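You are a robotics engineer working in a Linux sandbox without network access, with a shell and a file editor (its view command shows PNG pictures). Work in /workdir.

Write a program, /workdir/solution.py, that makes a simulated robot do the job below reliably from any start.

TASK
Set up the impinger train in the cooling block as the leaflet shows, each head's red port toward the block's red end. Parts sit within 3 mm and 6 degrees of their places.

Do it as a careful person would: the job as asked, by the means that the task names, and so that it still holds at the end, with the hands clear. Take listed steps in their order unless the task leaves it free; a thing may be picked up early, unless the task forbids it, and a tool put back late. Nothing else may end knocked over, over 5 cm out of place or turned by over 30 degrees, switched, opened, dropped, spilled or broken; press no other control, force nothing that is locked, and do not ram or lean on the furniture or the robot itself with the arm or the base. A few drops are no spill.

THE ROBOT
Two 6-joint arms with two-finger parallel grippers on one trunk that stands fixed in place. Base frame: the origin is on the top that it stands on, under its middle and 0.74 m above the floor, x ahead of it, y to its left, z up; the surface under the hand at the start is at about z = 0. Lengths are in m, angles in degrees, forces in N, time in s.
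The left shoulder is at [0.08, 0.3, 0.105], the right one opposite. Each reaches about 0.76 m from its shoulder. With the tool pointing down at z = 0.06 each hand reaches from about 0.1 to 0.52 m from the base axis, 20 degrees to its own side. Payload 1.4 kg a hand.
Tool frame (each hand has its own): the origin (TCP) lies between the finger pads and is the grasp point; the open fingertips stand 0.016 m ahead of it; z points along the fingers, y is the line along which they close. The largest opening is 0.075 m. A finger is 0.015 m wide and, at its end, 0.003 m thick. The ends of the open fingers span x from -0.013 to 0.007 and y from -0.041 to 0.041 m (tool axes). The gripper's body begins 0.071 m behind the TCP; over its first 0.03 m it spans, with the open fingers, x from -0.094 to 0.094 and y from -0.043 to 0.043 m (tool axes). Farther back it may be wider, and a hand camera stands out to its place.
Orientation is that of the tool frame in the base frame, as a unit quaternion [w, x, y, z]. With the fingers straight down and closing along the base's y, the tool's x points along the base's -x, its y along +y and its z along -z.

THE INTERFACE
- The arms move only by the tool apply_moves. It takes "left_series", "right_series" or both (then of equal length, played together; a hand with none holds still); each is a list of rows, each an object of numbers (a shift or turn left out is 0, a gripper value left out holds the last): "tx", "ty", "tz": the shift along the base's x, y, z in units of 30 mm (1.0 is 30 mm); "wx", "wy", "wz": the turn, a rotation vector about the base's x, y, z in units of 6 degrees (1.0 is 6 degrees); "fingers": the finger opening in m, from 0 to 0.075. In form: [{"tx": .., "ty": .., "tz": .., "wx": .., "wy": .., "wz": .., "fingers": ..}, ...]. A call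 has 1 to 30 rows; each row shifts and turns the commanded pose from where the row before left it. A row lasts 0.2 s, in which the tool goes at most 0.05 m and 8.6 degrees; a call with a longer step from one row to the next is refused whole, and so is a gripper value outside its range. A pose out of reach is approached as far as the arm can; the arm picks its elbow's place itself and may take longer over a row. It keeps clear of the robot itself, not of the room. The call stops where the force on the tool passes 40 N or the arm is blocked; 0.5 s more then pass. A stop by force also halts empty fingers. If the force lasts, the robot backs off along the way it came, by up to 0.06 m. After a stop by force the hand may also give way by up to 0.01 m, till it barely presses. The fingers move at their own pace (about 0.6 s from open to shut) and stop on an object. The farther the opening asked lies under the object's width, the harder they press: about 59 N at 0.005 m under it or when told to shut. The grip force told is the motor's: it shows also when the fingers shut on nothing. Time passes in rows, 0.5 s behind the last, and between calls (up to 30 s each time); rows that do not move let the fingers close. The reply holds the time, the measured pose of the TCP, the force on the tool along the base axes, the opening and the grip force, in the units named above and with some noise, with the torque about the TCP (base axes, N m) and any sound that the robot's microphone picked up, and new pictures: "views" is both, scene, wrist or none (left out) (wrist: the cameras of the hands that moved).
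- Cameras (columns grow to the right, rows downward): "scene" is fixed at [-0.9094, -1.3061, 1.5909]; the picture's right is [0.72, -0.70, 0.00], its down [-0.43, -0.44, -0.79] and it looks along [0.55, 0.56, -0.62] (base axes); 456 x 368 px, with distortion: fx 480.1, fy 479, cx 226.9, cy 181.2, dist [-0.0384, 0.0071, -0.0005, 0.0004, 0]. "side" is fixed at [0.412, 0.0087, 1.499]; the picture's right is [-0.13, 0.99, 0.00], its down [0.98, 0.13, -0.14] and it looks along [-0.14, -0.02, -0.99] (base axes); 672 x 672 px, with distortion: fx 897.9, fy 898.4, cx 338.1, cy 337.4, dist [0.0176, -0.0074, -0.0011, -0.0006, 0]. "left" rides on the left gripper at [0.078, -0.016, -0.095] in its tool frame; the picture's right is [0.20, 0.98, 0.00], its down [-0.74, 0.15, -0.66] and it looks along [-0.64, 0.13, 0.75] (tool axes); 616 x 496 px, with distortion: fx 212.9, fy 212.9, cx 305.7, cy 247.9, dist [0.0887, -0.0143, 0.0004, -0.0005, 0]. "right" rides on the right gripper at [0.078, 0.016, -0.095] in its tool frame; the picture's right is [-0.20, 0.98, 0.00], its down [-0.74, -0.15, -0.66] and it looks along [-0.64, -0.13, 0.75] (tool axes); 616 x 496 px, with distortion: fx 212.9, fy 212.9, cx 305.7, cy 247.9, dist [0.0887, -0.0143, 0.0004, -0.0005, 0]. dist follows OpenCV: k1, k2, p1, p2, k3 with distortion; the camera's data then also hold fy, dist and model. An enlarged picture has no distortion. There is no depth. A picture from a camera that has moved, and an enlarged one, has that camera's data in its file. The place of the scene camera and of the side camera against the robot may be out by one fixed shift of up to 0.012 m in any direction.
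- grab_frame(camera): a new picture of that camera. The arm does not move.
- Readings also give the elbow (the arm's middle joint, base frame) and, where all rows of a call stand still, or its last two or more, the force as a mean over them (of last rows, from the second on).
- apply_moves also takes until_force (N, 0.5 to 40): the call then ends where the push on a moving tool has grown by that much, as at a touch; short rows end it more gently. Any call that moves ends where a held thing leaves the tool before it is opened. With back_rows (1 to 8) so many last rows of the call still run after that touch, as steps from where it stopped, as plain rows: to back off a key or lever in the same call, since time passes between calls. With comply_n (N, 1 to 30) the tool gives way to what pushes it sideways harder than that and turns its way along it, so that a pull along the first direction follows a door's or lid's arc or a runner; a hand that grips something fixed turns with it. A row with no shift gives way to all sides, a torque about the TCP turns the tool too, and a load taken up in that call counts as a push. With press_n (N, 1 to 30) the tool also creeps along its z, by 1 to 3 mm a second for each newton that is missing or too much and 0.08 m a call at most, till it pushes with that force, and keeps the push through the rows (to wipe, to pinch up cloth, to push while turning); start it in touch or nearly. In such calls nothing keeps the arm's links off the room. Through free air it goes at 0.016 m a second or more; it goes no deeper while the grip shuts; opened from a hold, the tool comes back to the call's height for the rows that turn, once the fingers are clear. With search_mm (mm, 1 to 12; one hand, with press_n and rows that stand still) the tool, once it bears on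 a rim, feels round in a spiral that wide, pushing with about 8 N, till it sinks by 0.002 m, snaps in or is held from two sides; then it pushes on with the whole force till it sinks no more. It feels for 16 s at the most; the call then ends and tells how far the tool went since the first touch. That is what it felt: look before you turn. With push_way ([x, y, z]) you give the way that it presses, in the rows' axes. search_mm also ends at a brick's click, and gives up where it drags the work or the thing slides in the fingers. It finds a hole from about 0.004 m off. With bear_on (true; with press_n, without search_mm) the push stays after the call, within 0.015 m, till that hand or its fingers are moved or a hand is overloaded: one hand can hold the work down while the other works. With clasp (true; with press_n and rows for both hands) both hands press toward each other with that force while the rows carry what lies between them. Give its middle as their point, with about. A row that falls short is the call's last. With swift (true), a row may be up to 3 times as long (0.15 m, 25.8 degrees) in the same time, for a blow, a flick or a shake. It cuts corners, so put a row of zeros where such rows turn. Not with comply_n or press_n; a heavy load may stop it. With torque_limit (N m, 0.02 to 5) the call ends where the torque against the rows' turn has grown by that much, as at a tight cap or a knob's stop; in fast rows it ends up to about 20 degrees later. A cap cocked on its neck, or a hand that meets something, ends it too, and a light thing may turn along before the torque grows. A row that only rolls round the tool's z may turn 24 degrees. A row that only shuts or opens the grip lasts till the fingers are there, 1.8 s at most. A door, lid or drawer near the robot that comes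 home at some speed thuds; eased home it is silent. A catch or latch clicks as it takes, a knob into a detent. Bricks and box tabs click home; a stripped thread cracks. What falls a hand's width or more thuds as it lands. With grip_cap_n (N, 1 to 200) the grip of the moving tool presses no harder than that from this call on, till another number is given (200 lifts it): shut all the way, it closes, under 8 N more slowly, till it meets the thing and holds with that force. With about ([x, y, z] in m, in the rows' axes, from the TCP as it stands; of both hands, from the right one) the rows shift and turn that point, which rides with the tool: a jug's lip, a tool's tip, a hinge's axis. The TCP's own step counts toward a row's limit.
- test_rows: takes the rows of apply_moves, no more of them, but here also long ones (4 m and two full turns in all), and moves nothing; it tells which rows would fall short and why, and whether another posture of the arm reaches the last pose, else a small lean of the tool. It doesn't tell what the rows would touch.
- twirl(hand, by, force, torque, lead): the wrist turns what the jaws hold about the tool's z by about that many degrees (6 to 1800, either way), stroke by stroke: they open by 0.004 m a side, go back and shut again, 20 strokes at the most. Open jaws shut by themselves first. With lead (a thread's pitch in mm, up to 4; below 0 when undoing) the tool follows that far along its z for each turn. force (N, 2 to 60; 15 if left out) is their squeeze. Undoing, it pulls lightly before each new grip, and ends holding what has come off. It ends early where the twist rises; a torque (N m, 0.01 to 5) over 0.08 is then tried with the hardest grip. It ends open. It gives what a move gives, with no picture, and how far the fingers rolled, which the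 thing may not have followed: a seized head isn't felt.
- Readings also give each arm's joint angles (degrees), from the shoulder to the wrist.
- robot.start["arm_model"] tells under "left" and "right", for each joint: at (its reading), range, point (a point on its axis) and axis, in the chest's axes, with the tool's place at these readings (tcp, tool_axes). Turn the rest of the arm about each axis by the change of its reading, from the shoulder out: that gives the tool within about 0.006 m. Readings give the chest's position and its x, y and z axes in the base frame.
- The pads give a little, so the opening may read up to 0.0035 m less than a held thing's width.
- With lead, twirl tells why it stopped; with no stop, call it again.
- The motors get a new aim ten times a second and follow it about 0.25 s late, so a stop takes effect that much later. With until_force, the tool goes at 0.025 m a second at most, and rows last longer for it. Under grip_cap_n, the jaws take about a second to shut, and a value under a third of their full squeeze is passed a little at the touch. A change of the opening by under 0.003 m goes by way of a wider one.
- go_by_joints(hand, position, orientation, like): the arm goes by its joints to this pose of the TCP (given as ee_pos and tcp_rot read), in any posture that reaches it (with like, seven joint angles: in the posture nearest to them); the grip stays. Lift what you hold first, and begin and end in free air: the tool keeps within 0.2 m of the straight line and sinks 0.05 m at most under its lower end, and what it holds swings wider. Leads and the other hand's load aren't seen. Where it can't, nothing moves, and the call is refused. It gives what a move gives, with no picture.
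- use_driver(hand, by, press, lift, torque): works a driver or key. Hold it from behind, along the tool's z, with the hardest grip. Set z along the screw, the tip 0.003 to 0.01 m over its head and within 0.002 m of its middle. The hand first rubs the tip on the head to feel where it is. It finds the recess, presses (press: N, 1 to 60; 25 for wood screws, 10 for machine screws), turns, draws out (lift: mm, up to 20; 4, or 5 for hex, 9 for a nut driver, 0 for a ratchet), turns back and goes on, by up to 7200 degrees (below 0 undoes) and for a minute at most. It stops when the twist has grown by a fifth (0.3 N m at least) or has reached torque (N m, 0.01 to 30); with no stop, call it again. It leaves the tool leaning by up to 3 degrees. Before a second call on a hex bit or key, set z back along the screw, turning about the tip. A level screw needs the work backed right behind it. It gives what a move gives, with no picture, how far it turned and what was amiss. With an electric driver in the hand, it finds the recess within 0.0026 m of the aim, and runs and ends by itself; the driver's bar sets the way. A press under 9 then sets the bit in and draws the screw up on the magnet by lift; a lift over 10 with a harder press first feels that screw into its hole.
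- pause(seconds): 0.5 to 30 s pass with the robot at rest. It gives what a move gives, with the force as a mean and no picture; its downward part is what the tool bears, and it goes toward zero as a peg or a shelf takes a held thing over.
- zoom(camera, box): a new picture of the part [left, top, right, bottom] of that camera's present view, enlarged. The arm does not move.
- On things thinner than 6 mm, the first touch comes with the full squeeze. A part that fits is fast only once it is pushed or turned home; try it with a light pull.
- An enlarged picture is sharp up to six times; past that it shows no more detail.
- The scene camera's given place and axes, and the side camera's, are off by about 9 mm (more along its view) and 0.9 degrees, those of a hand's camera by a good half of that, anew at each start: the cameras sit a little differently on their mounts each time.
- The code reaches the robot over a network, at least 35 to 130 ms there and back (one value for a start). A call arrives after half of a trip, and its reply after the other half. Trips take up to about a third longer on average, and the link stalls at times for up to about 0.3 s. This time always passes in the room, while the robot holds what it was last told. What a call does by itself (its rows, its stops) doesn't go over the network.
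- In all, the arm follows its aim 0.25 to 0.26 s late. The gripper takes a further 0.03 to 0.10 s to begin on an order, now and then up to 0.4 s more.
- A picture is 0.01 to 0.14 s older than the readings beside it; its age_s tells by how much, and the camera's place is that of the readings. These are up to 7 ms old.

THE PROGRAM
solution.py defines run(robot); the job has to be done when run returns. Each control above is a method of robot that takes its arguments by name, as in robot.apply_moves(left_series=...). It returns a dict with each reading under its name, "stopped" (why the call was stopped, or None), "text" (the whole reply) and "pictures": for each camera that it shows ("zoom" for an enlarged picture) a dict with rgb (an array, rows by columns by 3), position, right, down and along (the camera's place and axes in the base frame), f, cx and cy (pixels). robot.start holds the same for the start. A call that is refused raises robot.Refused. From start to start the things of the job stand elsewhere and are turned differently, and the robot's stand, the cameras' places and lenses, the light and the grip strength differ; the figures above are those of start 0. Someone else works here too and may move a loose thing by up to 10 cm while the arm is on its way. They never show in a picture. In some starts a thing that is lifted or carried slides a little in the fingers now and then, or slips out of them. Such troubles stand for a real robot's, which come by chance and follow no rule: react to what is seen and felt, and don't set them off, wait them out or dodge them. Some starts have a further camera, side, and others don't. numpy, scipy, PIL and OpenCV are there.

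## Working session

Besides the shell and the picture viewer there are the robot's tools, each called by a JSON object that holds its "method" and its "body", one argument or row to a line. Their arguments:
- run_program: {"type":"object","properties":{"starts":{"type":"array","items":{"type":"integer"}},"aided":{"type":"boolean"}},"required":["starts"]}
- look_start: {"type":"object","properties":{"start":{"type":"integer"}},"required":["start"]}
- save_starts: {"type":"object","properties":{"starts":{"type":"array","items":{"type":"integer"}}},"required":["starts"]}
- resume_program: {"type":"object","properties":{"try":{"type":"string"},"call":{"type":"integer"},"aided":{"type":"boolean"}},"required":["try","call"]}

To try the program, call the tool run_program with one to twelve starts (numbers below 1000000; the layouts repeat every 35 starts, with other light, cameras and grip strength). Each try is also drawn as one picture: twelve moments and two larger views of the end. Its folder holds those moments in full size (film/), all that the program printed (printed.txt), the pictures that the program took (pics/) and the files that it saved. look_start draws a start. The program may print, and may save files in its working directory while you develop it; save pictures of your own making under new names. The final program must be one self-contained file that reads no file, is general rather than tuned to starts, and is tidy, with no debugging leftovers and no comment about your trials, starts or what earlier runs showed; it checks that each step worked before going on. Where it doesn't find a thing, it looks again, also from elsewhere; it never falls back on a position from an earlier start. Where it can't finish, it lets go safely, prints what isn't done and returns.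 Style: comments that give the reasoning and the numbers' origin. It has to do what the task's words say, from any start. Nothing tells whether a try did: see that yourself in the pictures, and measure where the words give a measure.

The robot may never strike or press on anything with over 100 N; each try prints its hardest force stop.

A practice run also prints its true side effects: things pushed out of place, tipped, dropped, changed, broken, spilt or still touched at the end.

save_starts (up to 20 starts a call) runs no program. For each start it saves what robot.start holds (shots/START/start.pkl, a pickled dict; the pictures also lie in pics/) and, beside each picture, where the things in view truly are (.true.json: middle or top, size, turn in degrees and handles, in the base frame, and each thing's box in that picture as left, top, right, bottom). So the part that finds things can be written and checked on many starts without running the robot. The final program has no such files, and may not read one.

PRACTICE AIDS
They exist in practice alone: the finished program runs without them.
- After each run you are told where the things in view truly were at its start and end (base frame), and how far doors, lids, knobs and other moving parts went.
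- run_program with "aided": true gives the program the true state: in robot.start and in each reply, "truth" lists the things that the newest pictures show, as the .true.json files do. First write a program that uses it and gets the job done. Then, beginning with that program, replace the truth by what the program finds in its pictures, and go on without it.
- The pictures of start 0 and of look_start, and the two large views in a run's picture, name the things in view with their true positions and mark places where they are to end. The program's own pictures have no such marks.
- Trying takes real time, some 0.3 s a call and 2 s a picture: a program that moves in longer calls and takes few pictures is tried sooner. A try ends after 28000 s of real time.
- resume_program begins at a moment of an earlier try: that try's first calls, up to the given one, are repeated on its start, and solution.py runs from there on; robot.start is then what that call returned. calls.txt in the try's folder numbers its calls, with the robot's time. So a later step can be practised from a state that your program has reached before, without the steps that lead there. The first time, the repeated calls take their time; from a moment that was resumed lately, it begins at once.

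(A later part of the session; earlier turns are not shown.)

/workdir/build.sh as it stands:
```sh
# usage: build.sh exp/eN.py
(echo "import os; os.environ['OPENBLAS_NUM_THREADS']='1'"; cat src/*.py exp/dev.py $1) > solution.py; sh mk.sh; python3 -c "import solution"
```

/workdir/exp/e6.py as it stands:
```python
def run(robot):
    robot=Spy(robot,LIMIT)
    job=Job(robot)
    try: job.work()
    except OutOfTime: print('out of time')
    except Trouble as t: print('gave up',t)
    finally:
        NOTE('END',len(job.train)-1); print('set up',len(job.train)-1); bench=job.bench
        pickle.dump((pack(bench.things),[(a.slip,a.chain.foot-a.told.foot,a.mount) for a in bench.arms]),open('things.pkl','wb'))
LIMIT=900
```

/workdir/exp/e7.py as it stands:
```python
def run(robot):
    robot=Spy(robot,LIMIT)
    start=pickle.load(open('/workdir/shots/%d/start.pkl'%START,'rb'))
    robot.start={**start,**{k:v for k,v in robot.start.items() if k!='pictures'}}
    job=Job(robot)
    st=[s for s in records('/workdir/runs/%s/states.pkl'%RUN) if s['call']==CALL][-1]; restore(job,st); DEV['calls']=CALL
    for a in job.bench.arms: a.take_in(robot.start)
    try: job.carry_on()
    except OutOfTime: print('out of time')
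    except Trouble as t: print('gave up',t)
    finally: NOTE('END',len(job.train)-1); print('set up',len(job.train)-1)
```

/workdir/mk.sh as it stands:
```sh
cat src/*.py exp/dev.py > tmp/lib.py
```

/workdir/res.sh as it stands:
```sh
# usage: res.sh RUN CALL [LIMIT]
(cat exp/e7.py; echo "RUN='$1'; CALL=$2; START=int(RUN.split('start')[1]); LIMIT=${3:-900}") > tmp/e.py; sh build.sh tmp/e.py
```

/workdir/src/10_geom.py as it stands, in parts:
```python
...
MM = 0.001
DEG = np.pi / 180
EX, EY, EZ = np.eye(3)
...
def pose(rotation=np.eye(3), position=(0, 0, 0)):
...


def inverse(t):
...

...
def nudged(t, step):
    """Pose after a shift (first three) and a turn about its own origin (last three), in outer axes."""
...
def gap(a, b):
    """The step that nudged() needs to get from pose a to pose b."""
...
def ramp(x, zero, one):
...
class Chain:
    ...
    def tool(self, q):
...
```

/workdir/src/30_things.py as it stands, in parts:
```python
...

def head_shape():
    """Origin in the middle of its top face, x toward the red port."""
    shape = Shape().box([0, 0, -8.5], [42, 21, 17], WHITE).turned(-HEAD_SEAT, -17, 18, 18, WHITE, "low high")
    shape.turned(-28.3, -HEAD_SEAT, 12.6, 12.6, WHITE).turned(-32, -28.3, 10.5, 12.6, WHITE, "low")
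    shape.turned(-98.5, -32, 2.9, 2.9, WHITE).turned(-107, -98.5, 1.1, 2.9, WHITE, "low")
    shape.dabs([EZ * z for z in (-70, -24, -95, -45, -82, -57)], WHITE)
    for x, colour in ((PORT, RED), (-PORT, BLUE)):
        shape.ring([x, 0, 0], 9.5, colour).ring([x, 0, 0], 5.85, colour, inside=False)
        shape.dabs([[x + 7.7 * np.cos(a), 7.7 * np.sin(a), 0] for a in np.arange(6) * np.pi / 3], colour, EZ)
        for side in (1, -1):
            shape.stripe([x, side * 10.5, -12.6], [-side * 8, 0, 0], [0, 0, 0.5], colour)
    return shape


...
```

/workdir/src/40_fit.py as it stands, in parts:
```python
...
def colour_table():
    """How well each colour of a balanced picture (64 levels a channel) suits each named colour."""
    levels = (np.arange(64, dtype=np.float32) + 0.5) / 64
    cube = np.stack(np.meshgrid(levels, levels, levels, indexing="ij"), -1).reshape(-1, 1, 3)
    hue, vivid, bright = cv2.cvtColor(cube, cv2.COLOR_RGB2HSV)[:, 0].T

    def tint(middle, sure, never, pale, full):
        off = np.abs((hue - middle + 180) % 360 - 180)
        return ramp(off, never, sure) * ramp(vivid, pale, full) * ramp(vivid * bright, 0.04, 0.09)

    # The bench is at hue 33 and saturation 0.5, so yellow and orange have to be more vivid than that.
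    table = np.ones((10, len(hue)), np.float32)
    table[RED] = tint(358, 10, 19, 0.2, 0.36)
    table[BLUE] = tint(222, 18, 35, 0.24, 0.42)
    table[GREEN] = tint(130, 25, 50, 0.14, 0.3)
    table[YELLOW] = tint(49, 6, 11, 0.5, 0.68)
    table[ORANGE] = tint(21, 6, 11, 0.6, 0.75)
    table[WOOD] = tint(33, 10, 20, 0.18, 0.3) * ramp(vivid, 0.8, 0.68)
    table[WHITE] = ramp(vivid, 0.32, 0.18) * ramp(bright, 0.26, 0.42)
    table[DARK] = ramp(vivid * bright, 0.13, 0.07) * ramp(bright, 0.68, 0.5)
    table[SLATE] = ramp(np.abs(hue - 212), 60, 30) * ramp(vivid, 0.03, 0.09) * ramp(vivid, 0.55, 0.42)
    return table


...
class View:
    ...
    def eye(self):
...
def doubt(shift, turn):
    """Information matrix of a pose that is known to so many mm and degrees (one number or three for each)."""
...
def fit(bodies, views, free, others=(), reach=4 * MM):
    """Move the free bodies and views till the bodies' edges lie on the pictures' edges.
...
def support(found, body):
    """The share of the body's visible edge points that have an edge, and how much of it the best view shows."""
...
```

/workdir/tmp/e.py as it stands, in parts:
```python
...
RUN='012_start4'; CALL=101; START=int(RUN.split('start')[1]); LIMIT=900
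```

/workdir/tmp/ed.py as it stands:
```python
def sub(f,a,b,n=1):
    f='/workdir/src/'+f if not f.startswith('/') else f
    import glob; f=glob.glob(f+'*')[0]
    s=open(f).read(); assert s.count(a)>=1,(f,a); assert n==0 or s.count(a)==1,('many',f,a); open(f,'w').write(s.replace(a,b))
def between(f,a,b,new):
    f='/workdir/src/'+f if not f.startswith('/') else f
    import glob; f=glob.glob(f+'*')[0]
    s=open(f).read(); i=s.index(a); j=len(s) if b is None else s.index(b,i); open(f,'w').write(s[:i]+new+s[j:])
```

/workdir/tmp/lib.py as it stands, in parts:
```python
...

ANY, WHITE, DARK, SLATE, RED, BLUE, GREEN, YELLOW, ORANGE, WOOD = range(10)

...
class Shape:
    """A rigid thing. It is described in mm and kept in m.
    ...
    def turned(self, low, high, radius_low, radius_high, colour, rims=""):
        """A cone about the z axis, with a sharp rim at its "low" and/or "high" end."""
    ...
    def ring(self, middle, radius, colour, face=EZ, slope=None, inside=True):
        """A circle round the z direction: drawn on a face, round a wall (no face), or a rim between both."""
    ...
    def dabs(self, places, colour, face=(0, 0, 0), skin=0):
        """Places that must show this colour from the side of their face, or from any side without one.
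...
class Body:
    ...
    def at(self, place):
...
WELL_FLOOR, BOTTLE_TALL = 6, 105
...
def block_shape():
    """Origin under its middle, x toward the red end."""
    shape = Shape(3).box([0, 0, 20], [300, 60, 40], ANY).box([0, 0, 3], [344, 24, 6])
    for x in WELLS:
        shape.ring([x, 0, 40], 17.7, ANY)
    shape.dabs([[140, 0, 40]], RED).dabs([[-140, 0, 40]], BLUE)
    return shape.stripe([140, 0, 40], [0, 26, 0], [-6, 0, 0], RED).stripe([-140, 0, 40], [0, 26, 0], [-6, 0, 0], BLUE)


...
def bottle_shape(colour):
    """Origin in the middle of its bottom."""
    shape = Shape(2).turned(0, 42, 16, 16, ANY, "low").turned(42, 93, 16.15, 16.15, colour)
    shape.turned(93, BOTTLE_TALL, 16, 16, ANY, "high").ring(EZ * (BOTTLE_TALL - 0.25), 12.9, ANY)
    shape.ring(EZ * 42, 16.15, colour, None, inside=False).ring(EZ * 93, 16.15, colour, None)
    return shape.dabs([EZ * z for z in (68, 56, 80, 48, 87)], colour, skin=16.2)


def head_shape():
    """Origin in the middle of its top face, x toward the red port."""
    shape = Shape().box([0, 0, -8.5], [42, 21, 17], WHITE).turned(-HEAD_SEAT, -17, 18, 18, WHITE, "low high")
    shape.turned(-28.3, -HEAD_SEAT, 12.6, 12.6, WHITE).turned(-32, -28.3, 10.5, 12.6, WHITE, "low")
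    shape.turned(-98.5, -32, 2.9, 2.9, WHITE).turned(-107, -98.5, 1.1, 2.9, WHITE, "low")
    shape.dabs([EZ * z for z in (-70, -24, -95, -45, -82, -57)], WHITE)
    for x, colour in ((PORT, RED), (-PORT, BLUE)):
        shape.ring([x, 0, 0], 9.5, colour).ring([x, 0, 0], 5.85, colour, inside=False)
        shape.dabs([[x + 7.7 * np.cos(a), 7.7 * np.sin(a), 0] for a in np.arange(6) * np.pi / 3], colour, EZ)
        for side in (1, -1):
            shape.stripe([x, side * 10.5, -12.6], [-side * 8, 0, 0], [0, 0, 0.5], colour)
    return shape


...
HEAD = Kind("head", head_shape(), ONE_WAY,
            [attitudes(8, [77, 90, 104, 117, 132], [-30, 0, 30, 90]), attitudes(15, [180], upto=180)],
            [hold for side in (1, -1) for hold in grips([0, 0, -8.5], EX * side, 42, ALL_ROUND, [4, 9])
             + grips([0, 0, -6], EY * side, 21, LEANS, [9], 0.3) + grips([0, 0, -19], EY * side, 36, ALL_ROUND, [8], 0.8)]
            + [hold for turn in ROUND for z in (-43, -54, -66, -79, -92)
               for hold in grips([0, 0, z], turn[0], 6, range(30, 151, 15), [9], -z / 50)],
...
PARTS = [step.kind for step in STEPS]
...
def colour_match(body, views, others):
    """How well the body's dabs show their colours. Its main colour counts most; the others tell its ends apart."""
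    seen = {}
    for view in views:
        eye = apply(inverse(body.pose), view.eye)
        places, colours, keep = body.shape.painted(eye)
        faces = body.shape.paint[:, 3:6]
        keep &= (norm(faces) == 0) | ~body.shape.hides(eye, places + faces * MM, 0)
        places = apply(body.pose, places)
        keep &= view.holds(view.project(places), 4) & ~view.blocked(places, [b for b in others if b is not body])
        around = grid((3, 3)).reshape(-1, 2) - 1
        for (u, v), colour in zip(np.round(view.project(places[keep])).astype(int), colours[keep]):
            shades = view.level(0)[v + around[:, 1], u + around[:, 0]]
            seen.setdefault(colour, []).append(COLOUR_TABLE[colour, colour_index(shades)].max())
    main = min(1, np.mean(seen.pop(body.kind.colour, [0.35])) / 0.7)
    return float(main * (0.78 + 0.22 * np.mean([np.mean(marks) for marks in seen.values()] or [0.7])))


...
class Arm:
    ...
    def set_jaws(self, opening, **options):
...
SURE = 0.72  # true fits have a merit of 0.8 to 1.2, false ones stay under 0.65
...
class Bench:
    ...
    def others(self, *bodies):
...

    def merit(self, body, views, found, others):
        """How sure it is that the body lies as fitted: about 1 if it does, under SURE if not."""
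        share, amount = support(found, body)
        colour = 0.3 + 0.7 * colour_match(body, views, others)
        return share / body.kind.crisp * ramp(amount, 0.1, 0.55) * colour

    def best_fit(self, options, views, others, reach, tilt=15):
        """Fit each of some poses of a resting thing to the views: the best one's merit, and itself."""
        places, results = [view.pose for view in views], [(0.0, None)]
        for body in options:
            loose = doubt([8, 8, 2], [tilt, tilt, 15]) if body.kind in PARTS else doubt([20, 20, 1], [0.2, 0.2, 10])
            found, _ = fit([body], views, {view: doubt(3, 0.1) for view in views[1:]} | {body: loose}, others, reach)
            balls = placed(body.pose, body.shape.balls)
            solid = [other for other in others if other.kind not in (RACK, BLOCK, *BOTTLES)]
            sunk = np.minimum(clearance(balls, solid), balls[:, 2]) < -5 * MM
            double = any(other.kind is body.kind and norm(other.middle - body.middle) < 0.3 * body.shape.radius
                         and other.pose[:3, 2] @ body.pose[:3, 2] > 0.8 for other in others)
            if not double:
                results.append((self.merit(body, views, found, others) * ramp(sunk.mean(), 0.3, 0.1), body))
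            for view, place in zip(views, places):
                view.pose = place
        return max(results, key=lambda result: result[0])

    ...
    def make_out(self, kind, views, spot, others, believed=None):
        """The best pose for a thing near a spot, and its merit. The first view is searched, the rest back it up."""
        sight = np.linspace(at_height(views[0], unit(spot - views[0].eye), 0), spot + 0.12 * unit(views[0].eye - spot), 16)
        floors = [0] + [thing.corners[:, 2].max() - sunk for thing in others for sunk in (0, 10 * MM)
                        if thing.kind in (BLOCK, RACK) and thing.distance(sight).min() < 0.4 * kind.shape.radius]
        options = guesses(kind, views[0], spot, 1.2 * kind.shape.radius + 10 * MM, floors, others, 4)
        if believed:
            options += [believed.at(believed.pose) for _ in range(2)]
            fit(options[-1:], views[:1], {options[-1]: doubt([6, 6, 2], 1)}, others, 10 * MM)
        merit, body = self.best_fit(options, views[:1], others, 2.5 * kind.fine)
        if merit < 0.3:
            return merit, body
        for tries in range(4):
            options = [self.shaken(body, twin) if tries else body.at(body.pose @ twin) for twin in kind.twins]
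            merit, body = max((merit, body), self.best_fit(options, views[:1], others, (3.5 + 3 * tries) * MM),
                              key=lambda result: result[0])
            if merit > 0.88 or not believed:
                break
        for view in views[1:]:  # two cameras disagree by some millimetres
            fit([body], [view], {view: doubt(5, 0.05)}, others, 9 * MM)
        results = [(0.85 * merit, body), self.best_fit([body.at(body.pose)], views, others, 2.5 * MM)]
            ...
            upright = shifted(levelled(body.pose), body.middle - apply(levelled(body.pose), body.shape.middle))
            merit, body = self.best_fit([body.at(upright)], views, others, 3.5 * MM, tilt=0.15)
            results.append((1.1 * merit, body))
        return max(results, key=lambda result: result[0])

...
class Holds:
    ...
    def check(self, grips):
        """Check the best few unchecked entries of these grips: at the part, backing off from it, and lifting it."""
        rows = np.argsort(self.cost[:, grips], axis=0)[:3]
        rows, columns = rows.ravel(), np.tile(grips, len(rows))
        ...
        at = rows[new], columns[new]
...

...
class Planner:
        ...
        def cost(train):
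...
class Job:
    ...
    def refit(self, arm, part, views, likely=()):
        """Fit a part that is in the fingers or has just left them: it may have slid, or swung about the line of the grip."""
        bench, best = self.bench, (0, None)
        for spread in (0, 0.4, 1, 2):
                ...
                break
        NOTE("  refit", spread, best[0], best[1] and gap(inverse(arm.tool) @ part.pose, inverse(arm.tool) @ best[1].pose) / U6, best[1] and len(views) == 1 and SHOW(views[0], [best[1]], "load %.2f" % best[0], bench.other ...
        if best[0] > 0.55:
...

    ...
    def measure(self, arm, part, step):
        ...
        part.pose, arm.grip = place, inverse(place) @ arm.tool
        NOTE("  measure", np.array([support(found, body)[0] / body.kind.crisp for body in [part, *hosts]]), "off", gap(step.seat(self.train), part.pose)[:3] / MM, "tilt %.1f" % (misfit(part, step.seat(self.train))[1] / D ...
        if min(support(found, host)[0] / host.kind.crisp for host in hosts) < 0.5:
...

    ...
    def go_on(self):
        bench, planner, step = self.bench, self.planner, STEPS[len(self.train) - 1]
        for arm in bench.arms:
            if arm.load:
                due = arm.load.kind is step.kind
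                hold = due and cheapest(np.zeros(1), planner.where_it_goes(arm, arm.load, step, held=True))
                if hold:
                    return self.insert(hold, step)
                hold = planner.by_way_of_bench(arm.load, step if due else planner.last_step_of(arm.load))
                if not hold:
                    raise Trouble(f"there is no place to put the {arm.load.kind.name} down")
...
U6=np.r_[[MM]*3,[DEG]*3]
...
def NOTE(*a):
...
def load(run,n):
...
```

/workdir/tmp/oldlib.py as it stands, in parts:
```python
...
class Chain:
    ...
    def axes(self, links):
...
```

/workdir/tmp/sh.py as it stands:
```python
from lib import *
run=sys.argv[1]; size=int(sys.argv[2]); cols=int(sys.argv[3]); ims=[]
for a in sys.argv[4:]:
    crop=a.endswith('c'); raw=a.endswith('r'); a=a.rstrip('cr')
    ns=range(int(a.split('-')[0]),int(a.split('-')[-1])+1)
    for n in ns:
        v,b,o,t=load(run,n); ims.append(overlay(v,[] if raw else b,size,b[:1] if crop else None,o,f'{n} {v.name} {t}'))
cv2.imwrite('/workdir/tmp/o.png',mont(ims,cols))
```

```bash
cd /workdir/tmp && python3 - <<'EOF'
from ed import *
sub('70_','np.argsort(self.cost[:, grips], axis=0)[:3]','np.argsort(self.cost[:, grips], axis=0, kind="stable")[:3]')
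sub('30_','''    shape = Shape(2).turned(0, 42, 16, 16, ANY, "low").turned(42, 93, 16.15, 16.15, colour)
    shape.turned(93, BOTTLE_TALL''','''    shape = Shape(2).turned(0, 42, 15.8, 16, ANY, "low").turned(42, 94, 16.1, 16.1, colour)
    shape.turned(94, BOTTLE_TALL''')
sub('30_','shape.ring(EZ * 42, 16.15, colour, None, inside=False).ring(EZ * 93, 16.15, colour, None)','shape.ring(EZ * 42, 16.1, colour, None, inside=False).ring(EZ * 94, 16.1, colour, None)')
sub('30_','shape.ring([x, 0, 40], 17.7, ANY)','shape.ring([x, 0, 40], 17.8, ANY)')
sub('30_','''(-70, -24, -95, -45, -82, -57)], WHITE)''','''(-70, -24, -95, -45, -82, -57)], WHITE).dabs([EY * 8, -EY * 8], WHITE, EZ)''')
sub('45_','''    main = min(1, np.mean(seen.pop(body.kind.colour, [0.35])) / 0.7)
    return float(main * (0.78 + 0.22 * np.mean([np.mean(marks) for marks in seen.values()] or [0.7])))''','''    main = np.mean(seen.pop(body.kind.colour, sum(seen.values(), [0.35])))
    return float(min(1, main / 0.7) * (0.78 + 0.22 * np.mean([np.mean(marks) for marks in seen.values()] or [0.7])))''')
EOF
cd .. && sh res.sh 013_start4 371 1500
```

```text
(no output)
```

{"method": "resume_program", "body": {
  "try": "013_start4",
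  "call": 371
}}

```text
start 4: the program ran to its end; ended at 764 s after 144 calls; force stops 0; side effects: im head3 is still touched; picture: runs/014_start4/film.png
truly, at the start (base frame, m): impinger bottle middle [0.456, 0.433, 0.053], turned -168.0 degrees; impinger bottle middle [0.361, 0.455, 0.053], turned -15.0 degrees; impinger bottle middle [0.118, 0.499, 0.053], turned -93.0 degrees; impinger bottle middle [0.307, 0.159, 0.053], turned 36.0 degrees; impinger head middle [0.501, -0.077, 0.018], turned -160.0 degrees; impinger head middle [0.388, -0.003, 0.018], turned -52.0 degrees; impinger head middle [0.292, -0.028, 0.018], turned -142.0 degrees; impinger head middle [0.173, 0.112, 0.018], turned 23.0 degrees; bridge tube middle [0.332, 0.412, 0.024], turned -2.0 degrees; bridge tube middle [0.228, 0.417, 0.024], turned -170.0 degrees; bridge tube middle [0.283, 0.053, 0.024], turned -94.0 degrees; inlet nozzle middle [0.132, 0.279, 0.021], turned 95.0 degrees; outlet nipple middle [0.321, 0.035, 0.021], turned -7.0 degrees; battery cell middle [0.247, 0.785, 0.016], turned -90.0 degrees; cell block middle [0.265, 0.785, 0.011], turned -90.0 degrees; battery cell middle [0.283, 0.785, 0.016], turned 90.0 degrees
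truly, at the end (base frame, m): impinger bottle middle [0.375, 0.225, 0.059], turned 129.0 degrees; impinger bottle middle [0.375, 0.295, 0.059], turned -161.0 degrees; impinger bottle middle [0.375, 0.155, 0.059], turned -160.0 degrees; impinger bottle middle [0.375, 0.085, 0.059], turned -31.0 degrees; impinger head middle [0.501, -0.077, 0.018], turned -160.0 degrees; impinger head middle [0.388, -0.003, 0.018], turned -52.0 degrees; impinger head middle [0.292, -0.028, 0.018], turned -142.0 degrees; impinger head middle [0.376, 0.294, 0.095], turned -90.0 degrees; bridge tube middle [0.332, 0.412, 0.024], turned -2.0 degrees; bridge tube middle [0.228, 0.417, 0.024], turned -170.0 degrees; bridge tube middle [0.283, 0.053, 0.024], turned -94.0 degrees; inlet nozzle middle [0.132, 0.279, 0.021], turned 95.0 degrees; outlet nipple middle [0.321, 0.035, 0.021], turned -7.0 degrees; fittings block middle [0.25, 0.19, 0.01], turned -90.0 degrees; leaflet middle [0.62, 0.254, 0.133], turned -87.0 degrees; head stand middle [0.335, -0.08, 0.048], turned 0.0 degrees
gave up the head could not be measured against its place
set up 4
```

```bash
cd /workdir && cat > nt.sh <<'EOF'
# nt.sh RUN [from to]
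grep -v "settle\|block \|adjust\|fixture\|examine" runs/$1/note.txt | sed 's/  */ /g; s/\[ /[/g; s/ False$//' | cut -c1-${4:-220} | sed -n "${2:-1},${3:-999}p"
EOF
sh nt.sh 014_start4 | head -40
```

```text
 0 390 2 c371 TAKE head [378. 293.81 77.86] left cost 1.57 w 42 [-17.79 -24.89 139.85 15.91 39.72 29.28] [0. 0. 100.]
 582 404 3 c375 again 0.12 [18.45 2.22 -3.54 -0.75 3.43 18.36] ['#1']
 584 409 5 c377 inspect left 0.53 ['#2']
 600 422 6 c381 inspect right 0.29 ['#3', '#4']
 600 422 6 c381 TROUBLE the head was not where it had been
 630 490 21 c412 inspect left 0.91 ['#23', '#24']
 630 491 22 c412 TAKE head [516.77 152.02 13.56] left cost 2.85 w 42 [-20.72 39.39 75.81 56.41 7.96 -48.69] [0. 0. 60.]
 636 498 23 c415 again 0.79 [0.58 -1.23 1.51 -0.46 0.11 -0.2 ] ['#25', '#26']
 645 506 23 c422 width 41.50 [-0.25 0.07 -0.76 0.01 -0.18 -0.35]
 647 511 23 c424 refit 0 0.86 [0.47 -0.96 0.04 0.52 -0.09 -0.27] #27
 647 511 23 c424 DOWN head [178.45 556.15 18. ] cost 0.94 [76.99 9.48 117.22 53.96 0.24 72.42]
 656 525 23 c427 refit 0.40 0.76 [1.6 0.25 0.09 -0.08 -0.16 -0.24] #28
 665 536 24 c435 inspect left 0.94 ['#29']
 665 536 24 c435 TAKE head [129.77 582.32 22.52] left cost 1.29 w 42 [41.72 9.82 130.74 39.52 33.84 -68.64] [0. 0. 60.]
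 672 543 25 c438 again 0.86 [3.29 -1.64 0.43 -0.66 -1.8 -0.56] ['#30', '#31']
 680 548 25 c445 width 41.50 [-1.52 1.21 0.7 0.41 0.68 -0.27]
 682 552 25 c447 refit 0 0.95 [3.43 0.85 3.23 0.08 1.49 -0.2 ] #32
 682 552 25 c447 INSERT 5 head cost 0.78 facing 0 [-1.48 -35.23 147.25 7.23 1.86 0.31]
 687 558 25 c449 refit 0.40 0.80 [-0.21 -0.53 0.91 0.12 0.31 0.03] #33
 687 559 26 c450 refit 2 0.70 [0.03 0. -0.08 0. 0.03 0.01] #34
 687 559 26 c450 measure [0.7 0.94] off [0.42 3.34 100.86] tilt 1.0 arm [0.45 1.61 0.89 0.04 -0.03 0.03] sd 1.44 ['left#35']
 699 575 27 c456 refit 2 0.32 [0.14 -0.16 0.5 5.54 0.05 3.4 ]
 699 575 27 c456 unmeasured ['left#36', 'right#37']
 699 575 27 c456 TROUBLE the head could not be measured against its place
 699 575 27 c456 INSERT 5 head cost 1.73 facing 0 [-1.8 -35.84 147.66 6.9 3.03 0.44]
 703 580 27 c458 refit 0.40 0.75 [0.15 0. 0.04 -0.06 -0.04 0.04] #38
 703 583 28 c460 refit 2 0.69 [-0.12 -0.11 0.29 6.38 0.1 3.61]
 703 583 28 c460 measure [0.68 0.98] off [1.06 -2.34 95.54] tilt 6.6 arm [-0.74 -2.4 -0.48 -0.14 0.15 -0.14] sd 0.69 ['left#39', 'right#40']
 710 594 29 c466 refit 2 0.29 [4.81 -3.02 -4.79 2.55 6.33 4.01]
 710 594 29 c466 unmeasured ['left#41', 'right#42']
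 710 594 29 c466 TROUBLE the head could not be measured against its place
 710 594 29 c466 INSERT 5 head cost 2.30 facing -45 [20.63 -22.7 137.39 20.59 -47.73 -37.76]
 715 600 30 c468 refit 0.40 0.72 [0.08 0.37 -0.11 -6.7 3.34 -3.89] #43
 715 604 31 c471 refit 2 0.70 [-0.02 0.04 0. 0.14 -0.03 0.06]
 715 604 31 c471 measure [0.71 1.05] off [2.24 -1.14 105.63] tilt 37.4 arm [-0.28 -1.99 1.16 -0.19 0.3 -0.12] sd 0.37 ['left#44', 'right#45', 'scene#46']
 723 616 32 c479 refit 0 0.87 [-0.16 -0.03 -0.22 0.33 0.41 0.05]
 723 617 32 c479 measure [0.85 1.09] off [1.48 1.69 16.08] tilt 44.7 arm [0.22 -0.3 0.68 -0.36 0.06 0.2 ] sd 0.14 ['left#47', 'right#48', 'scene#49']
 723 617 32 c479 aim 2.27 0.07
 726 621 32 c484 refit 0 0.87 [0.38 0.21 -0.21 -0.11 0.01 0.03]
 726 621 32 c484 measure [0.86 1.1 ] off [-0.47 -0.28 13.86] tilt 45.0 arm [0.08 -0.71 0.89 -0.45 0.03 0.09] sd 0.14 ['left#50', 'right#51', 'scene#52']
```

```bash
cd /workdir && sh nt.sh 014_start4 41 70; head -3 runs/013_start4/calls.txt; tail -2 runs/013_start4/calls.txt; sed -n 100,103p runs/013_start4/calls.txt; cd tmp; python3 sh.py 014_start4 660 3 1 2 35 36 37 42
```

```text
 726 621 32 c484 aim 0.51 0.11
 733 628 32 c486 in [-0.14 0.71 -0.45 0.28 -0.26 -0.01] [-0.4, -0.6, 0.2]
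 736 632 32 c487 home [0.84 -0.29 0.01 -0.21 -0.62 0.09] [-0.9, 0.4, 1.1] 
 738 637 33 c492 refit 0 1.05 [0.17 -0.19 -0.4 0.08 0.64 -0.18]
 738 637 33 c492 measure [1.05 1.07] off [0.37 -0.33 0.03] tilt 45.1 arm [0.42 -1.68 0.99 -0.54 -0.13 -0.08] sd 0.08 ['left#53', 'right#54', 'side#55']
 738 637 33 c492 sits 0.49 45.08
 738 637 33 c492 TAKE head [377.76 294.47 78.4 ] left cost 0.93 w 42 [6.26 -3.94 109.1 55.13 -22.18 -47.13] [0. 0. 100.]
 742 641 34 c495 again 1.08 [-0.43 0.3 -1.41 0.07 -0.09 0. ] ['#56', '#57']
 751 647 34 c503 width 41.50 [-0.35 -1.66 -1.5 -0.07 0.32 0.06]
 755 652 34 c505 refit 0 0.91 [-0.42 -1.3 -0.22 -0.51 0.15 0.26] #58
 755 652 34 c505 INSERT 5 head cost 0.41 facing 0 [-0.05 -9.86 115.79 44.09 -0.53 0.76]
 758 659 35 c507 refit 2 0.68 [-0.2 -0.14 0.25 -0.08 -0.04 -0.14] #59
 758 663 36 c510 refit 2 0.65 [0.06 -0.05 0.03 -0.02 -0.03 -0.06]
 758 663 36 c510 measure [0.67 1.03] off [0.12 -0.57 100.14] tilt 0.8 arm [-0.31 -1.05 1.36 -0.39 0.08 0.08] sd 0.24 ['left#60', 'right#61', 'scene#62']
 764 672 38 c515 refit 2 0.50 [-0.12 -0.17 -0.24 -0.03 0.11 0.09]
 764 672 38 c515 unmeasured ['left#63', 'right#64', 'scene#65']
 764 672 38 c515 TROUBLE the head could not be measured against its place
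 764 672 38 c515 END 4
1 1.6 s apply_moves
2 4.6 s apply_moves
3 6.0 s apply_moves
474 691.4 s zoom
475 691.8 s zoom
100 164.5 s apply_moves
101 164.7 s zoom
102 167.5 s apply_moves
103 167.6 s zoom
```

View /workdir/tmp/o.png

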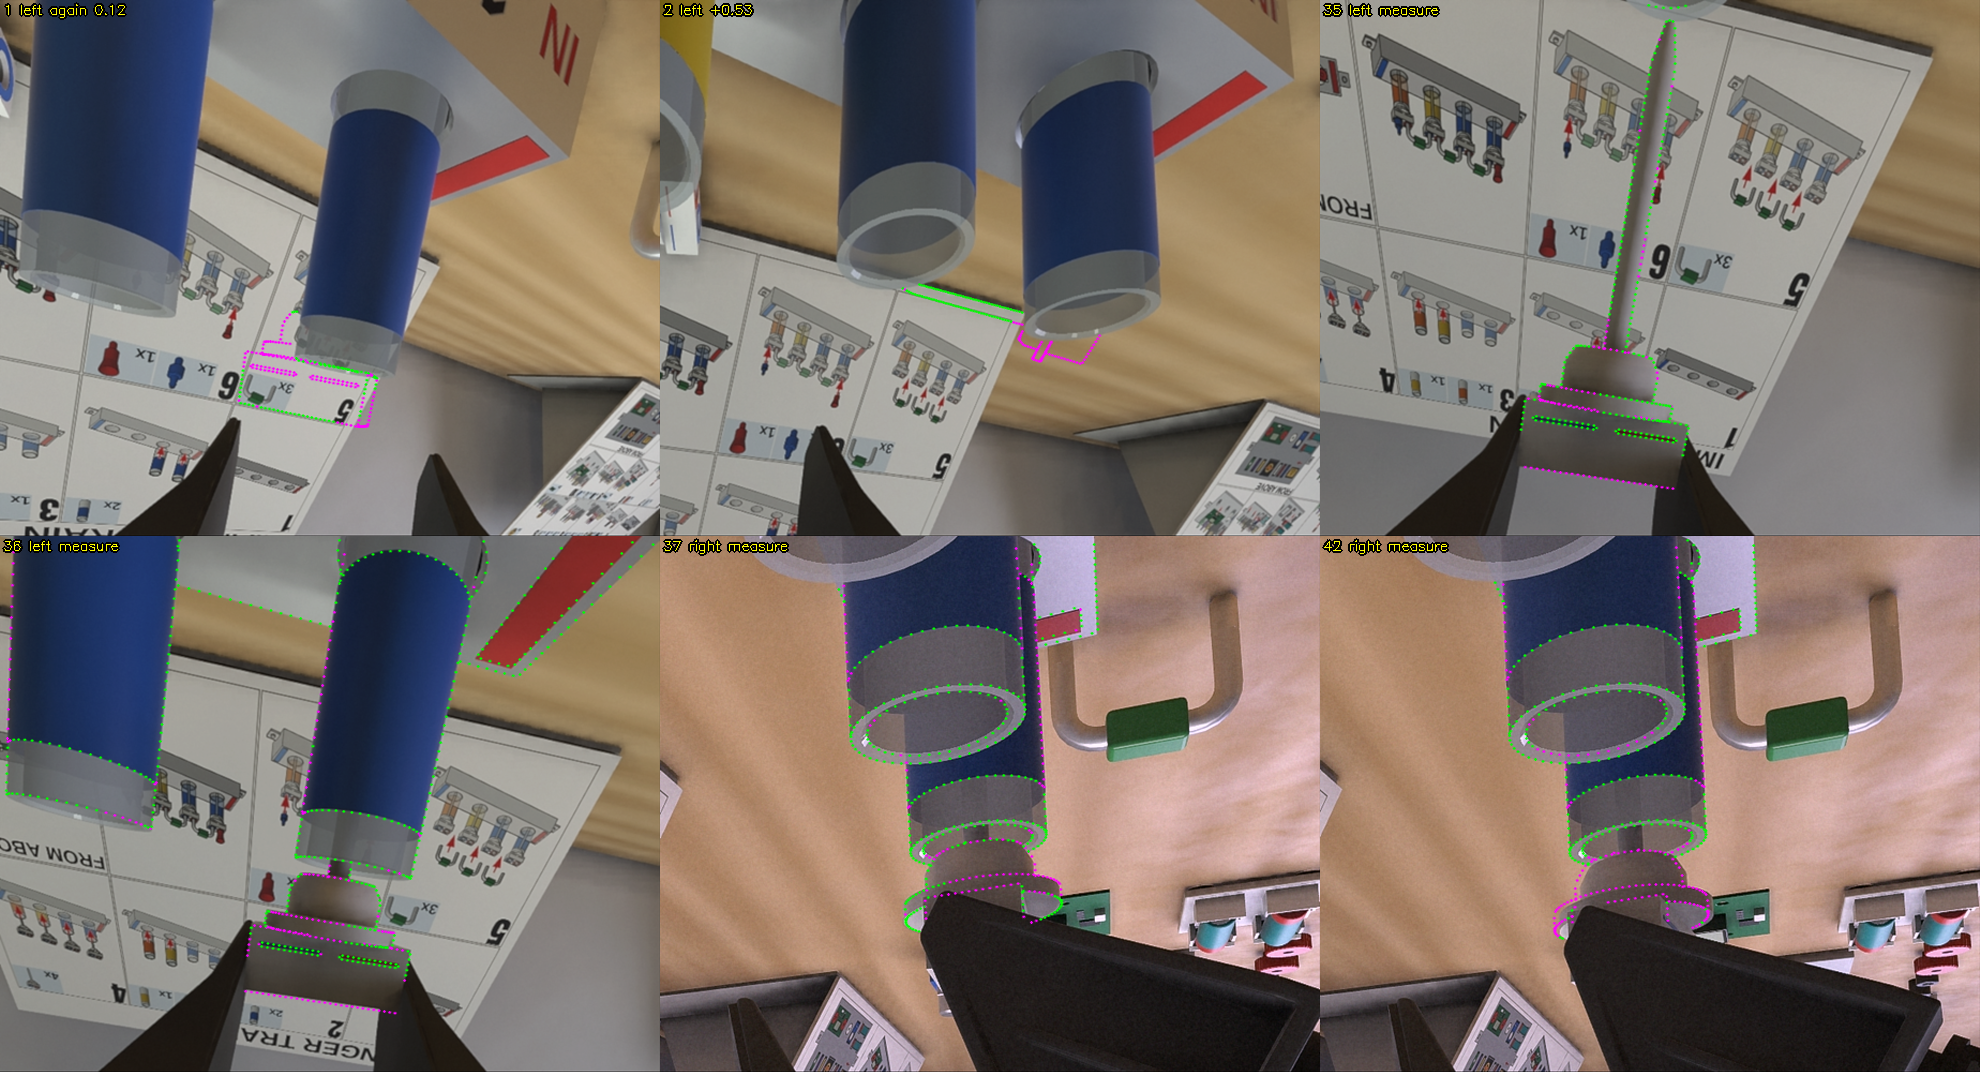

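```bash
cd /workdir/tmp && cat t20.py; ls ../runs | tr '\n' ' '
```

```text
from lib import *
from tab import truth
from cmp import NAMES
import re
B=Bench.__new__(Bench); ims=[]; good={}; B.rng=np.random.default_rng(0)
for run in sys.argv[1:]:
    T=[t for t in truth(int(run.split('start')[1])) if t['name'] in NAMES]
    for l in open(f'../runs/{run}/note.txt'):
        if 'inspect' not in l or '#' not in l: continue
        ns=[int(x) for x in re.findall(r'#(\d+)',l)]
        L=[load(run,n) for n in ns]
        pic=pickle.load(open(f'../runs/{run}/v/{ns[-1]}.pkl','rb'))['pic']; v0,b0,_,_=load(run,pic); b0=b0[0]
        views=[x[0] for x in L]; t0=time.time()
        m,b=B.make_out(b0.kind,views,b0.middle,L[0][2],b0)
        if b is None: continue
        t=min([t for t in T if b.kind.name.endswith(NAMES[t['name']])],key=lambda t:norm(b.middle-t['centre']))
        ok=norm(b.middle-t['centre'])<.009 and abs(angle_between(b.pose[:3,2],EZ)/DEG-t['tilt'])<4
        if ok: good.setdefault(b.kind.name.split()[-1],[]).append(round(m,2))
        if (ok and m<.8) or (not ok and (m>.55)):
            print(run,ns,b.kind.name,'%.2f'%m,ok,(b.middle-t['centre'])/MM,round(angle_between(b.pose[:3,2],EZ)/DEG),t['tilt'],'%.1fs'%(time.time()-t0))
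            ims+=[overlay(v,[b],320,[b],L[0][2],f'{run[9:]} {n} {m:.2f}') for v,n in zip(views[:2],ns)]
for k,v in good.items(): print(k,np.sort(v))
if ims: cv2.imwrite('o.png',mont(ims[:24],6))
003_start4 004_start0 005_start27 005_start35 005_start6 006_start27 006_start35 006_start6 007_start15 007_start21 007_start27 008_start0 009_start2 009_start9 010_start18 010_start2 010_start31 010_start9 011_start0 011_start4 012_start0 012_start4 013_start4 014_start4 
```

```bash
cd /workdir/tmp && sed -i "s/        views=\[x\[0\] for x in L\]; t0/        if b0.kind is not HEAD: continue\n        views=[x[0] for x in L]; t0/" t20.py && R="010_start18 010_start2 010_start31 010_start9 012_start0 012_start4"; python3 t20.py $R; python3 - <<'EOF'
from ed import *
sub('20_','ANY, WHITE, DARK, SLATE, RED, BLUE, GREEN, YELLOW, ORANGE, WOOD = range(10)','ANY, WHITE, PALE, DARK, SLATE, RED, BLUE, GREEN, YELLOW, ORANGE = range(10)')
sub('40_','''    table[WOOD] = tint(33, 10, 20, 0.18, 0.3) * ramp(vivid, 0.8, 0.68)
''','')
sub('40_','''    table[DARK] =''','''    table[PALE] = ramp(vivid, 0.46, 0.32) * ramp(bright, 0.16, 0.26)  # white in the shade, lit by the bench
    table[DARK] =''')
s=open('../src/30_things.py').read(); i=s.index('def head_shape'); j=s.index('    shape.dabs([EZ * z for z in (-70',i)
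open('../src/30_things.py','w').write(s[:i]+s[i:j].replace('WHITE','PALE')+s[j:])
EOF
cd .. && sh mk.sh && cd tmp && python3 t20.py $R
```

```text
010_start18 [32, 33] head 0.62 False [137.28  43.6  -28.51] 85 104 1.4s
010_start2 [81, 82] head 0.56 False [15.16 -5.56 22.05] 123 90 1.0s
010_start31 [43, 44] head 0.56 True [ 0.71 -0.44 -0.62] 180 180 1.7s
010_start31 [45, 46, 47] head 0.65 True [ 0.35 -2.79 -1.99] 180 180 1.8s
010_start31 [69, 70] head 0.76 True [ 0.52 -0.82 -1.5 ] 180 180 2.0s
010_start9 [110, 111, 112] head 0.66 False [322.87 327.77  30.81] 98 90 2.0s
012_start0 [50, 51] head 0.75 True [ 0.47  1.15 -0.4 ] 90 90 1.0s
012_start0 [70, 71] head 0.75 True [ 3.53 -0.97 -1.66] 114 114 1.9s
head [0.56 0.65 0.75 0.75 0.76 0.84 0.86 0.87 0.87 0.88 0.88 0.91 0.92 0.94 0.96 0.97 0.98 0.99 0.99 1.01 1.01 1.01 1.02 1.03 1.03 1.04 1.07]
010_start31 [43, 44] head 0.64 True [ 0.68 -0.48 -0.55] 180 180 1.7s
010_start31 [45, 46, 47] head 0.69 True [ 0.35 -2.78 -1.98] 180 180 1.7s
010_start31 [69, 70] head 0.78 True [ 0.54 -0.84 -1.52] 180 180 2.0s
010_start9 [110, 111, 112] head 0.56 False [327.65 325.91  26.01] 102 90 2.1s
head [0.64 0.69 0.78 0.85 0.87 0.88 0.9  0.92 0.95 0.96 0.96 0.97 0.98 0.99 0.99 1.01 1.01 1.01 1.02 1.02 1.04 1.04 1.04 1.05 1.05 1.06 1.08]
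```

```bash
cd /workdir/tmp && cat > p31.py <<'EOF'
from ed import *
sub('60_','''    def merit(self, body, views, found, others):
        """How sure it is that the body lies as fitted: about 1 if it does, under SURE if not."""
        share, amount = support(found, body)
        colour = 0.3 + 0.7 * colour_match(body, views, others)
        return share / body.kind.crisp * ramp(amount, 0.1, 0.55) * colour

    def best_fit(self, options, views, others, reach, tilt=15):
        """Fit each of some poses of a resting thing to the views: the best one's merit, and itself."""
        places, results = [view.pose for view in views], [(0.0, None)]
        for body in options:
            loose = doubt([8, 8, 2], [tilt, tilt, 15]) if body.kind in PARTS else doubt([20, 20, 1], [0.2, 0.2, 10])
            found, _ = fit([body], views, {view: doubt(3, 0.1) for view in views[1:]} | {body: loose}, others, reach)
''','''    def best_fit(self, options, views, others, reach, tie=doubt([8, 8, 2], 15), enough=0.55):
        """Fit each of some poses of a thing to the views: the best one's merit, and itself.

        The merit is about 1 if the thing lies so, and under SURE if not, or if too little of it shows.
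        """
        places, results = [view.pose for view in views], [(0.0, None)]
        for body in options:
            loose = tie if body.kind in PARTS else doubt([20, 20, 1], [0.2, 0.2, 10])
            found, _ = fit([body], views, {view: doubt(3, 0.1) for view in views[1:]} | {body: loose}, others, reach)
''')
sub('60_','''                results.append((self.merit(body, views, found, others) * ramp(sunk.mean(), 0.3, 0.1), body))''','''                share, amount = support(found, body)
                merit = share / body.kind.crisp * (0.3 + 0.7 * colour_match(body, views, others))
                results.append((merit * ramp(amount / enough, 0.2, 1) * ramp(sunk.mean(), 0.3, 0.1), body))''')
sub('60_','3.5 * MM, tilt=0.15)','3.5 * MM, doubt([8, 8, 2], [0.15, 0.15, 15]))')
between('80_','        bench, best = self.bench, (0, None)','        NOTE("  refit"','''        bench, best, axes = self.bench, (0, None), np.kron(np.eye(2), arm.tool[:3, :3])
        tie = axes @ doubt([5, 1.5, 5], [1.5, 10, 1.5]) @ axes.T
        for spread in (0, 0.4, 1, 2):
            slips = bench.rng.normal(size=(10 if spread else 1, 6)) * [5 * MM, 0, 5 * MM, 2 * DEG, 20 * DEG, 2 * DEG] * spread
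            places = [arm.tool @ nudged(pose(), slip) @ inverse(arm.tool) @ part.pose for slip in slips]
            result = bench.best_fit([part.at(place) for place in [*places, *likely]], views, bench.others(part), 5 * MM, tie, 0.2)
            best = result if result[0] > best[0] + 0.06 else best
            if best[0] > SURE + 0.1 * (spread == 0):
                break
''')
sub('80_','"sd %.2f" % (np.sqrt(np.linalg.eigvalsh(spread[part][:2, :2])[1]) / MM)','"yaw", np.array([gap(self.train[0].pose, h.pose)[5] for h in hosts if h.kind is HEAD]) / DEG')
sub('80_','''"arm", gap(inverse(arm.chain.base) @ arm.tool, arm.tool) / U6,''','''"arm", gap(inverse(arm.chain.base) @ arm.tool, arm.tool)[:3] / MM,''')
sub('80_','''        for arm in bench.arms:
            if arm.load:
                due''','''        for arm in bench.arms:
            if arm.load and arm.opening < 1.5 * MM:
                NOTE("LOST", arm.load.kind.name, arm.load.middle / MM)
                bench.things.remove(arm.load)
                arm.load = None
                arm.set_jaws(20 * MM)
            if arm.load:
                due''')
EOF
python3 p31.py; cd ..; sed -i 's/LIMIT=900/LIMIT=2400/' exp/e6.py; sh build.sh exp/e6.py
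```

```text
(no output)
```

{"method": "run_program", "body": {
  "starts": [4,30,5,26]
}}

```text
start 4: the program ran to its end; ended at 624 s after 447 calls; force stops 0; side effects: im head2 is still touched; picture: runs/015_start4/film.png
truly, at the start (base frame, m): impinger bottle middle [0.456, 0.433, 0.053], turned -168.0 degrees; impinger bottle middle [0.361, 0.455, 0.053], turned -15.0 degrees; impinger bottle middle [0.118, 0.499, 0.053], turned -93.0 degrees; impinger bottle middle [0.307, 0.159, 0.053], turned 36.0 degrees; impinger head middle [0.501, -0.077, 0.018], turned -160.0 degrees; impinger head middle [0.388, -0.003, 0.018], turned -52.0 degrees; impinger head middle [0.292, -0.028, 0.018], turned -142.0 degrees; impinger head middle [0.173, 0.112, 0.018], turned 23.0 degrees; bridge tube middle [0.332, 0.412, 0.024], turned -2.0 degrees; bridge tube middle [0.228, 0.417, 0.024], turned -170.0 degrees; bridge tube middle [0.283, 0.053, 0.024], turned -94.0 degrees; inlet nozzle middle [0.132, 0.279, 0.021], turned 95.0 degrees; outlet nipple middle [0.321, 0.035, 0.021], turned -7.0 degrees; battery cell middle [0.247, 0.785, 0.016], turned -90.0 degrees; cell block middle [0.265, 0.785, 0.011], turned -90.0 degrees; battery cell middle [0.283, 0.785, 0.016], turned 90.0 degrees
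truly, at the end (base frame, m): impinger bottle middle [0.375, 0.225, 0.059], turned 131.0 degrees; impinger bottle middle [0.375, 0.295, 0.059], turned -60.0 degrees; impinger bottle middle [0.375, 0.155, 0.059], turned 145.0 degrees; impinger bottle middle [0.375, 0.085, 0.059], turned -8.0 degrees; impinger head middle [0.501, -0.077, 0.018], turned -160.0 degrees; impinger head middle [0.388, -0.003, 0.018], turned -52.0 degrees; impinger head middle [0.379, 0.225, 0.181], turned 105.0 degrees; impinger head middle [0.376, 0.295, 0.079], turned -91.0 degrees; bridge tube middle [0.332, 0.412, 0.024], turned -2.0 degrees; bridge tube middle [0.228, 0.417, 0.024], turned -170.0 degrees; bridge tube middle [0.128, -0.044, 0.024], turned -119.0 degrees; inlet nozzle middle [0.132, 0.279, 0.021], turned 95.0 degrees; outlet nipple middle [0.321, 0.035, 0.021], turned -7.0 degrees; fittings block middle [0.248, 0.189, 0.01], turned -91.0 degrees; leaflet middle [0.62, 0.254, 0.133], turned -87.0 degrees; battery cell middle [0.247, 0.785, 0.016], turned -90.0 degrees
gave up the place of the head could not be measured
set up 5

start 30: the program ran to its end; ended at 256 s after 177 calls; force stops 0; side effects: none; picture: runs/015_start30/film.png
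truly, at the start (base frame, m): impinger bottle middle [0.231, 0.16, 0.053], turned 135.0 degrees; impinger bottle middle [0.273, 0.091, 0.053], turned -136.0 degrees; impinger bottle middle [0.455, 0.163, 0.053], turned -126.0 degrees; impinger bottle middle [0.485, -0.044, 0.053], turned 49.0 degrees; impinger head middle [0.306, -0.223, 0.018], turned -2.0 degrees; impinger head middle [0.377, -0.418, 0.018], turned 101.0 degrees; impinger head middle [0.133, -0.554, 0.018], turned 41.0 degrees; impinger head middle [0.452, -0.268, 0.018], turned -13.0 degrees; bridge tube middle [0.429, 0.037, 0.024], turned 72.0 degrees; bridge tube middle [0.118, 0.002, 0.024], turned 88.0 degrees; bridge tube middle [0.44, -0.337, 0.024], turned 165.0 degrees; inlet nozzle middle [0.141, -0.245, 0.021], turned 111.0 degrees; outlet nipple middle [0.117, -0.085, 0.021], turned -30.0 degrees; display board middle [0.367, 0.375, 0.007], turned -90.0 degrees; air pump middle [0.445, 0.425, 0.022], turned 0.0 degrees; battery cell middle [0.283, 0.385, 0.016], turned 90.0 degrees
truly, at the end (base frame, m): impinger bottle middle [0.375, -0.105, 0.059], turned 168.0 degrees; impinger bottle middle [0.273, 0.091, 0.053], turned -136.0 degrees; impinger bottle middle [0.455, 0.163, 0.053], turned -126.0 degrees; impinger bottle middle [0.485, -0.044, 0.053], turned 49.0 degrees; impinger head middle [0.306, -0.223, 0.018], turned -2.0 degrees; impinger head middle [0.377, -0.418, 0.018], turned 101.0 degrees; impinger head middle [0.133, -0.554, 0.018], turned 41.0 degrees; impinger head middle [0.45, -0.277, 0.031], turned -13.0 degrees; bridge tube middle [0.429, 0.037, 0.024], turned 72.0 degrees; bridge tube middle [0.118, 0.002, 0.024], turned 88.0 degrees; bridge tube middle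 [0.149, -0.106, 0.024], turned -120.0 degrees; inlet nozzle middle [0.141, -0.245, 0.021], turned 111.0 degrees; outlet nipple middle [0.117, -0.085, 0.021], turned -30.0 degrees; battery cell middle [0.247, 0.385, 0.016], turned -90.0 degrees; battery cell middle [0.283, 0.385, 0.016], turned 90.0 degrees; fittings block middle [0.25, -0.21, 0.01], turned -90.0 degrees
gave up there is no way to take a blue bottle
set up 1

start 5: the program ran to its end; ended at 662 s after 473 calls; force stops 0; side effects: none; picture: runs/015_start5/film.png
truly, at the start (base frame, m): impinger bottle middle [0.429, 0.018, 0.053], turned -9.0 degrees; impinger bottle middle [0.31, -0.113, 0.053], turned 84.0 degrees; impinger bottle middle [0.315, 0.051, 0.053], turned 53.0 degrees; impinger bottle middle [0.321, -0.198, 0.053], turned 65.0 degrees; impinger head middle [0.427, -0.213, 0.018], turned 15.0 degrees; impinger head middle [0.506, -0.469, 0.018], turned 7.0 degrees; impinger head middle [0.182, -0.33, 0.016], turned 113.0 degrees; impinger head middle [0.488, -0.333, 0.018], turned -60.0 degrees; bridge tube middle [0.147, 0.07, 0.024], turned 156.0 degrees; bridge tube middle [0.168, -0.247, 0.024], turned -37.0 degrees; bridge tube middle [0.145, -0.471, 0.024], turned -58.0 degrees; inlet nozzle middle [0.311, -0.255, 0.021], turned -65.0 degrees; outlet nipple middle [0.19, -0.15, 0.021], turned -159.0 degrees; display board middle [0.367, 0.375, 0.007], turned -90.0 degrees; air pump middle [0.445, 0.425, 0.022], turned 0.0 degrees; battery cell middle [0.283, 0.385, 0.016], turned 90.0 degrees
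truly, at the end (base frame, m): impinger bottle middle [0.375, -0.175, 0.059], turned -89.0 degrees; impinger bottle middle [0.375, -0.105, 0.059], turned 77.0 degrees; impinger bottle middle [0.375, -0.245, 0.059], turned -56.0 degrees; impinger bottle middle [0.375, -0.315, 0.059], turned 34.0 degrees; impinger head middle [0.427, -0.213, 0.018], turned 15.0 degrees; impinger head middle [0.506, -0.469, 0.018], turned 7.0 degrees; impinger head middle [0.376, -0.175, 0.079], turned -90.0 degrees; impinger head middle [0.375, -0.105, 0.079], turned -90.0 degrees; bridge tube middle [0.147, 0.07, 0.024], turned 156.0 degrees; bridge tube middle [0.168, -0.247, 0.024], turned -37.0 degrees; bridge tube middle [0.145, -0.471, 0.024], turned -58.0 degrees; inlet nozzle middle [0.255, -0.01, 0.021], turned 23.0 degrees; outlet nipple middle [0.19, -0.15, 0.021], turned -159.0 degrees; head stand middle [0.335, -0.48, 0.048], turned 0.0 degrees; fittings block middle [0.25, -0.21, 0.01], turned -90.0 degrees; battery cell middle [0.283, 0.385, 0.016], turned 90.0 degrees
gave up there is no way to take a head
set up 6

start 26: the program ran to its end; ended at 397 s after 276 calls; force stops 0; side effects: none; picture: runs/015_start26/film.png
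truly, at the start (base frame, m): impinger bottle middle [0.136, -0.075, 0.053], turned -81.0 degrees; impinger bottle middle [0.421, -0.112, 0.053], turned -42.0 degrees; impinger bottle middle [0.135, -0.214, 0.053], turned 161.0 degrees; impinger bottle middle [0.349, 0.053, 0.053], turned -13.0 degrees; impinger head middle [0.433, -0.487, 0.018], turned 99.0 degrees; impinger head middle [0.184, -0.631, 0.018], turned -179.0 degrees; impinger head middle [0.424, -0.426, 0.018], turned 1.0 degrees; impinger head middle [0.27, -0.669, 0.018], turned 71.0 degrees; bridge tube middle [0.137, -0.34, 0.024], turned -97.0 degrees; bridge tube middle [0.121, -0.476, 0.024], turned 106.0 degrees; bridge tube middle [0.328, -0.114, 0.024], turned -113.0 degrees; inlet nozzle middle [0.416, -0.685, 0.021], turned -24.0 degrees; outlet nipple middle [0.457, -0.296, 0.021], turned 93.0 degrees; air pump middle [0.445, 0.325, 0.022], turned 0.0 degrees; display board middle [0.367, 0.275, 0.007], turned -90.0 degrees; battery cell middle [0.283, 0.285, 0.016], turned 90.0 degrees
truly, at the end (base frame, m): impinger bottle middle [0.375, -0.205, 0.059], turned -157.0 degrees; impinger bottle middle [0.375, -0.275, 0.059], turned -89.0 degrees; impinger bottle middle [0.375, -0.345, 0.059], turned 114.0 degrees; impinger bottle middle [0.375, -0.415, 0.059], turned -59.0 degrees; impinger head middle [0.433, -0.487, 0.018], turned 99.0 degrees; impinger head middle [0.184, -0.631, 0.018], turned -179.0 degrees; impinger head middle [0.424, -0.426, 0.018], turned 1.0 degrees; impinger head middle [0.27, -0.669, 0.018], turned 71.0 degrees; bridge tube middle [0.137, -0.34, 0.024], turned -97.0 degrees; bridge tube middle [0.169, -0.47, 0.024], turned 179.0 degrees; bridge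 tube middle [0.328, -0.114, 0.024], turned -113.0 degrees; inlet nozzle middle [0.502, -0.706, 0.008], turned -22.0 degrees; outlet nipple middle [0.219, 0.048, 0.021], turned 147.0 degrees; head stand middle [0.335, -0.58, 0.048], turned 0.0 degrees; display board middle [0.367, 0.275, 0.007], turned -90.0 degrees; battery cell middle [0.283, 0.285, 0.016], turned 90.0 degrees
gave up there is no way to take a head
set up 4
```

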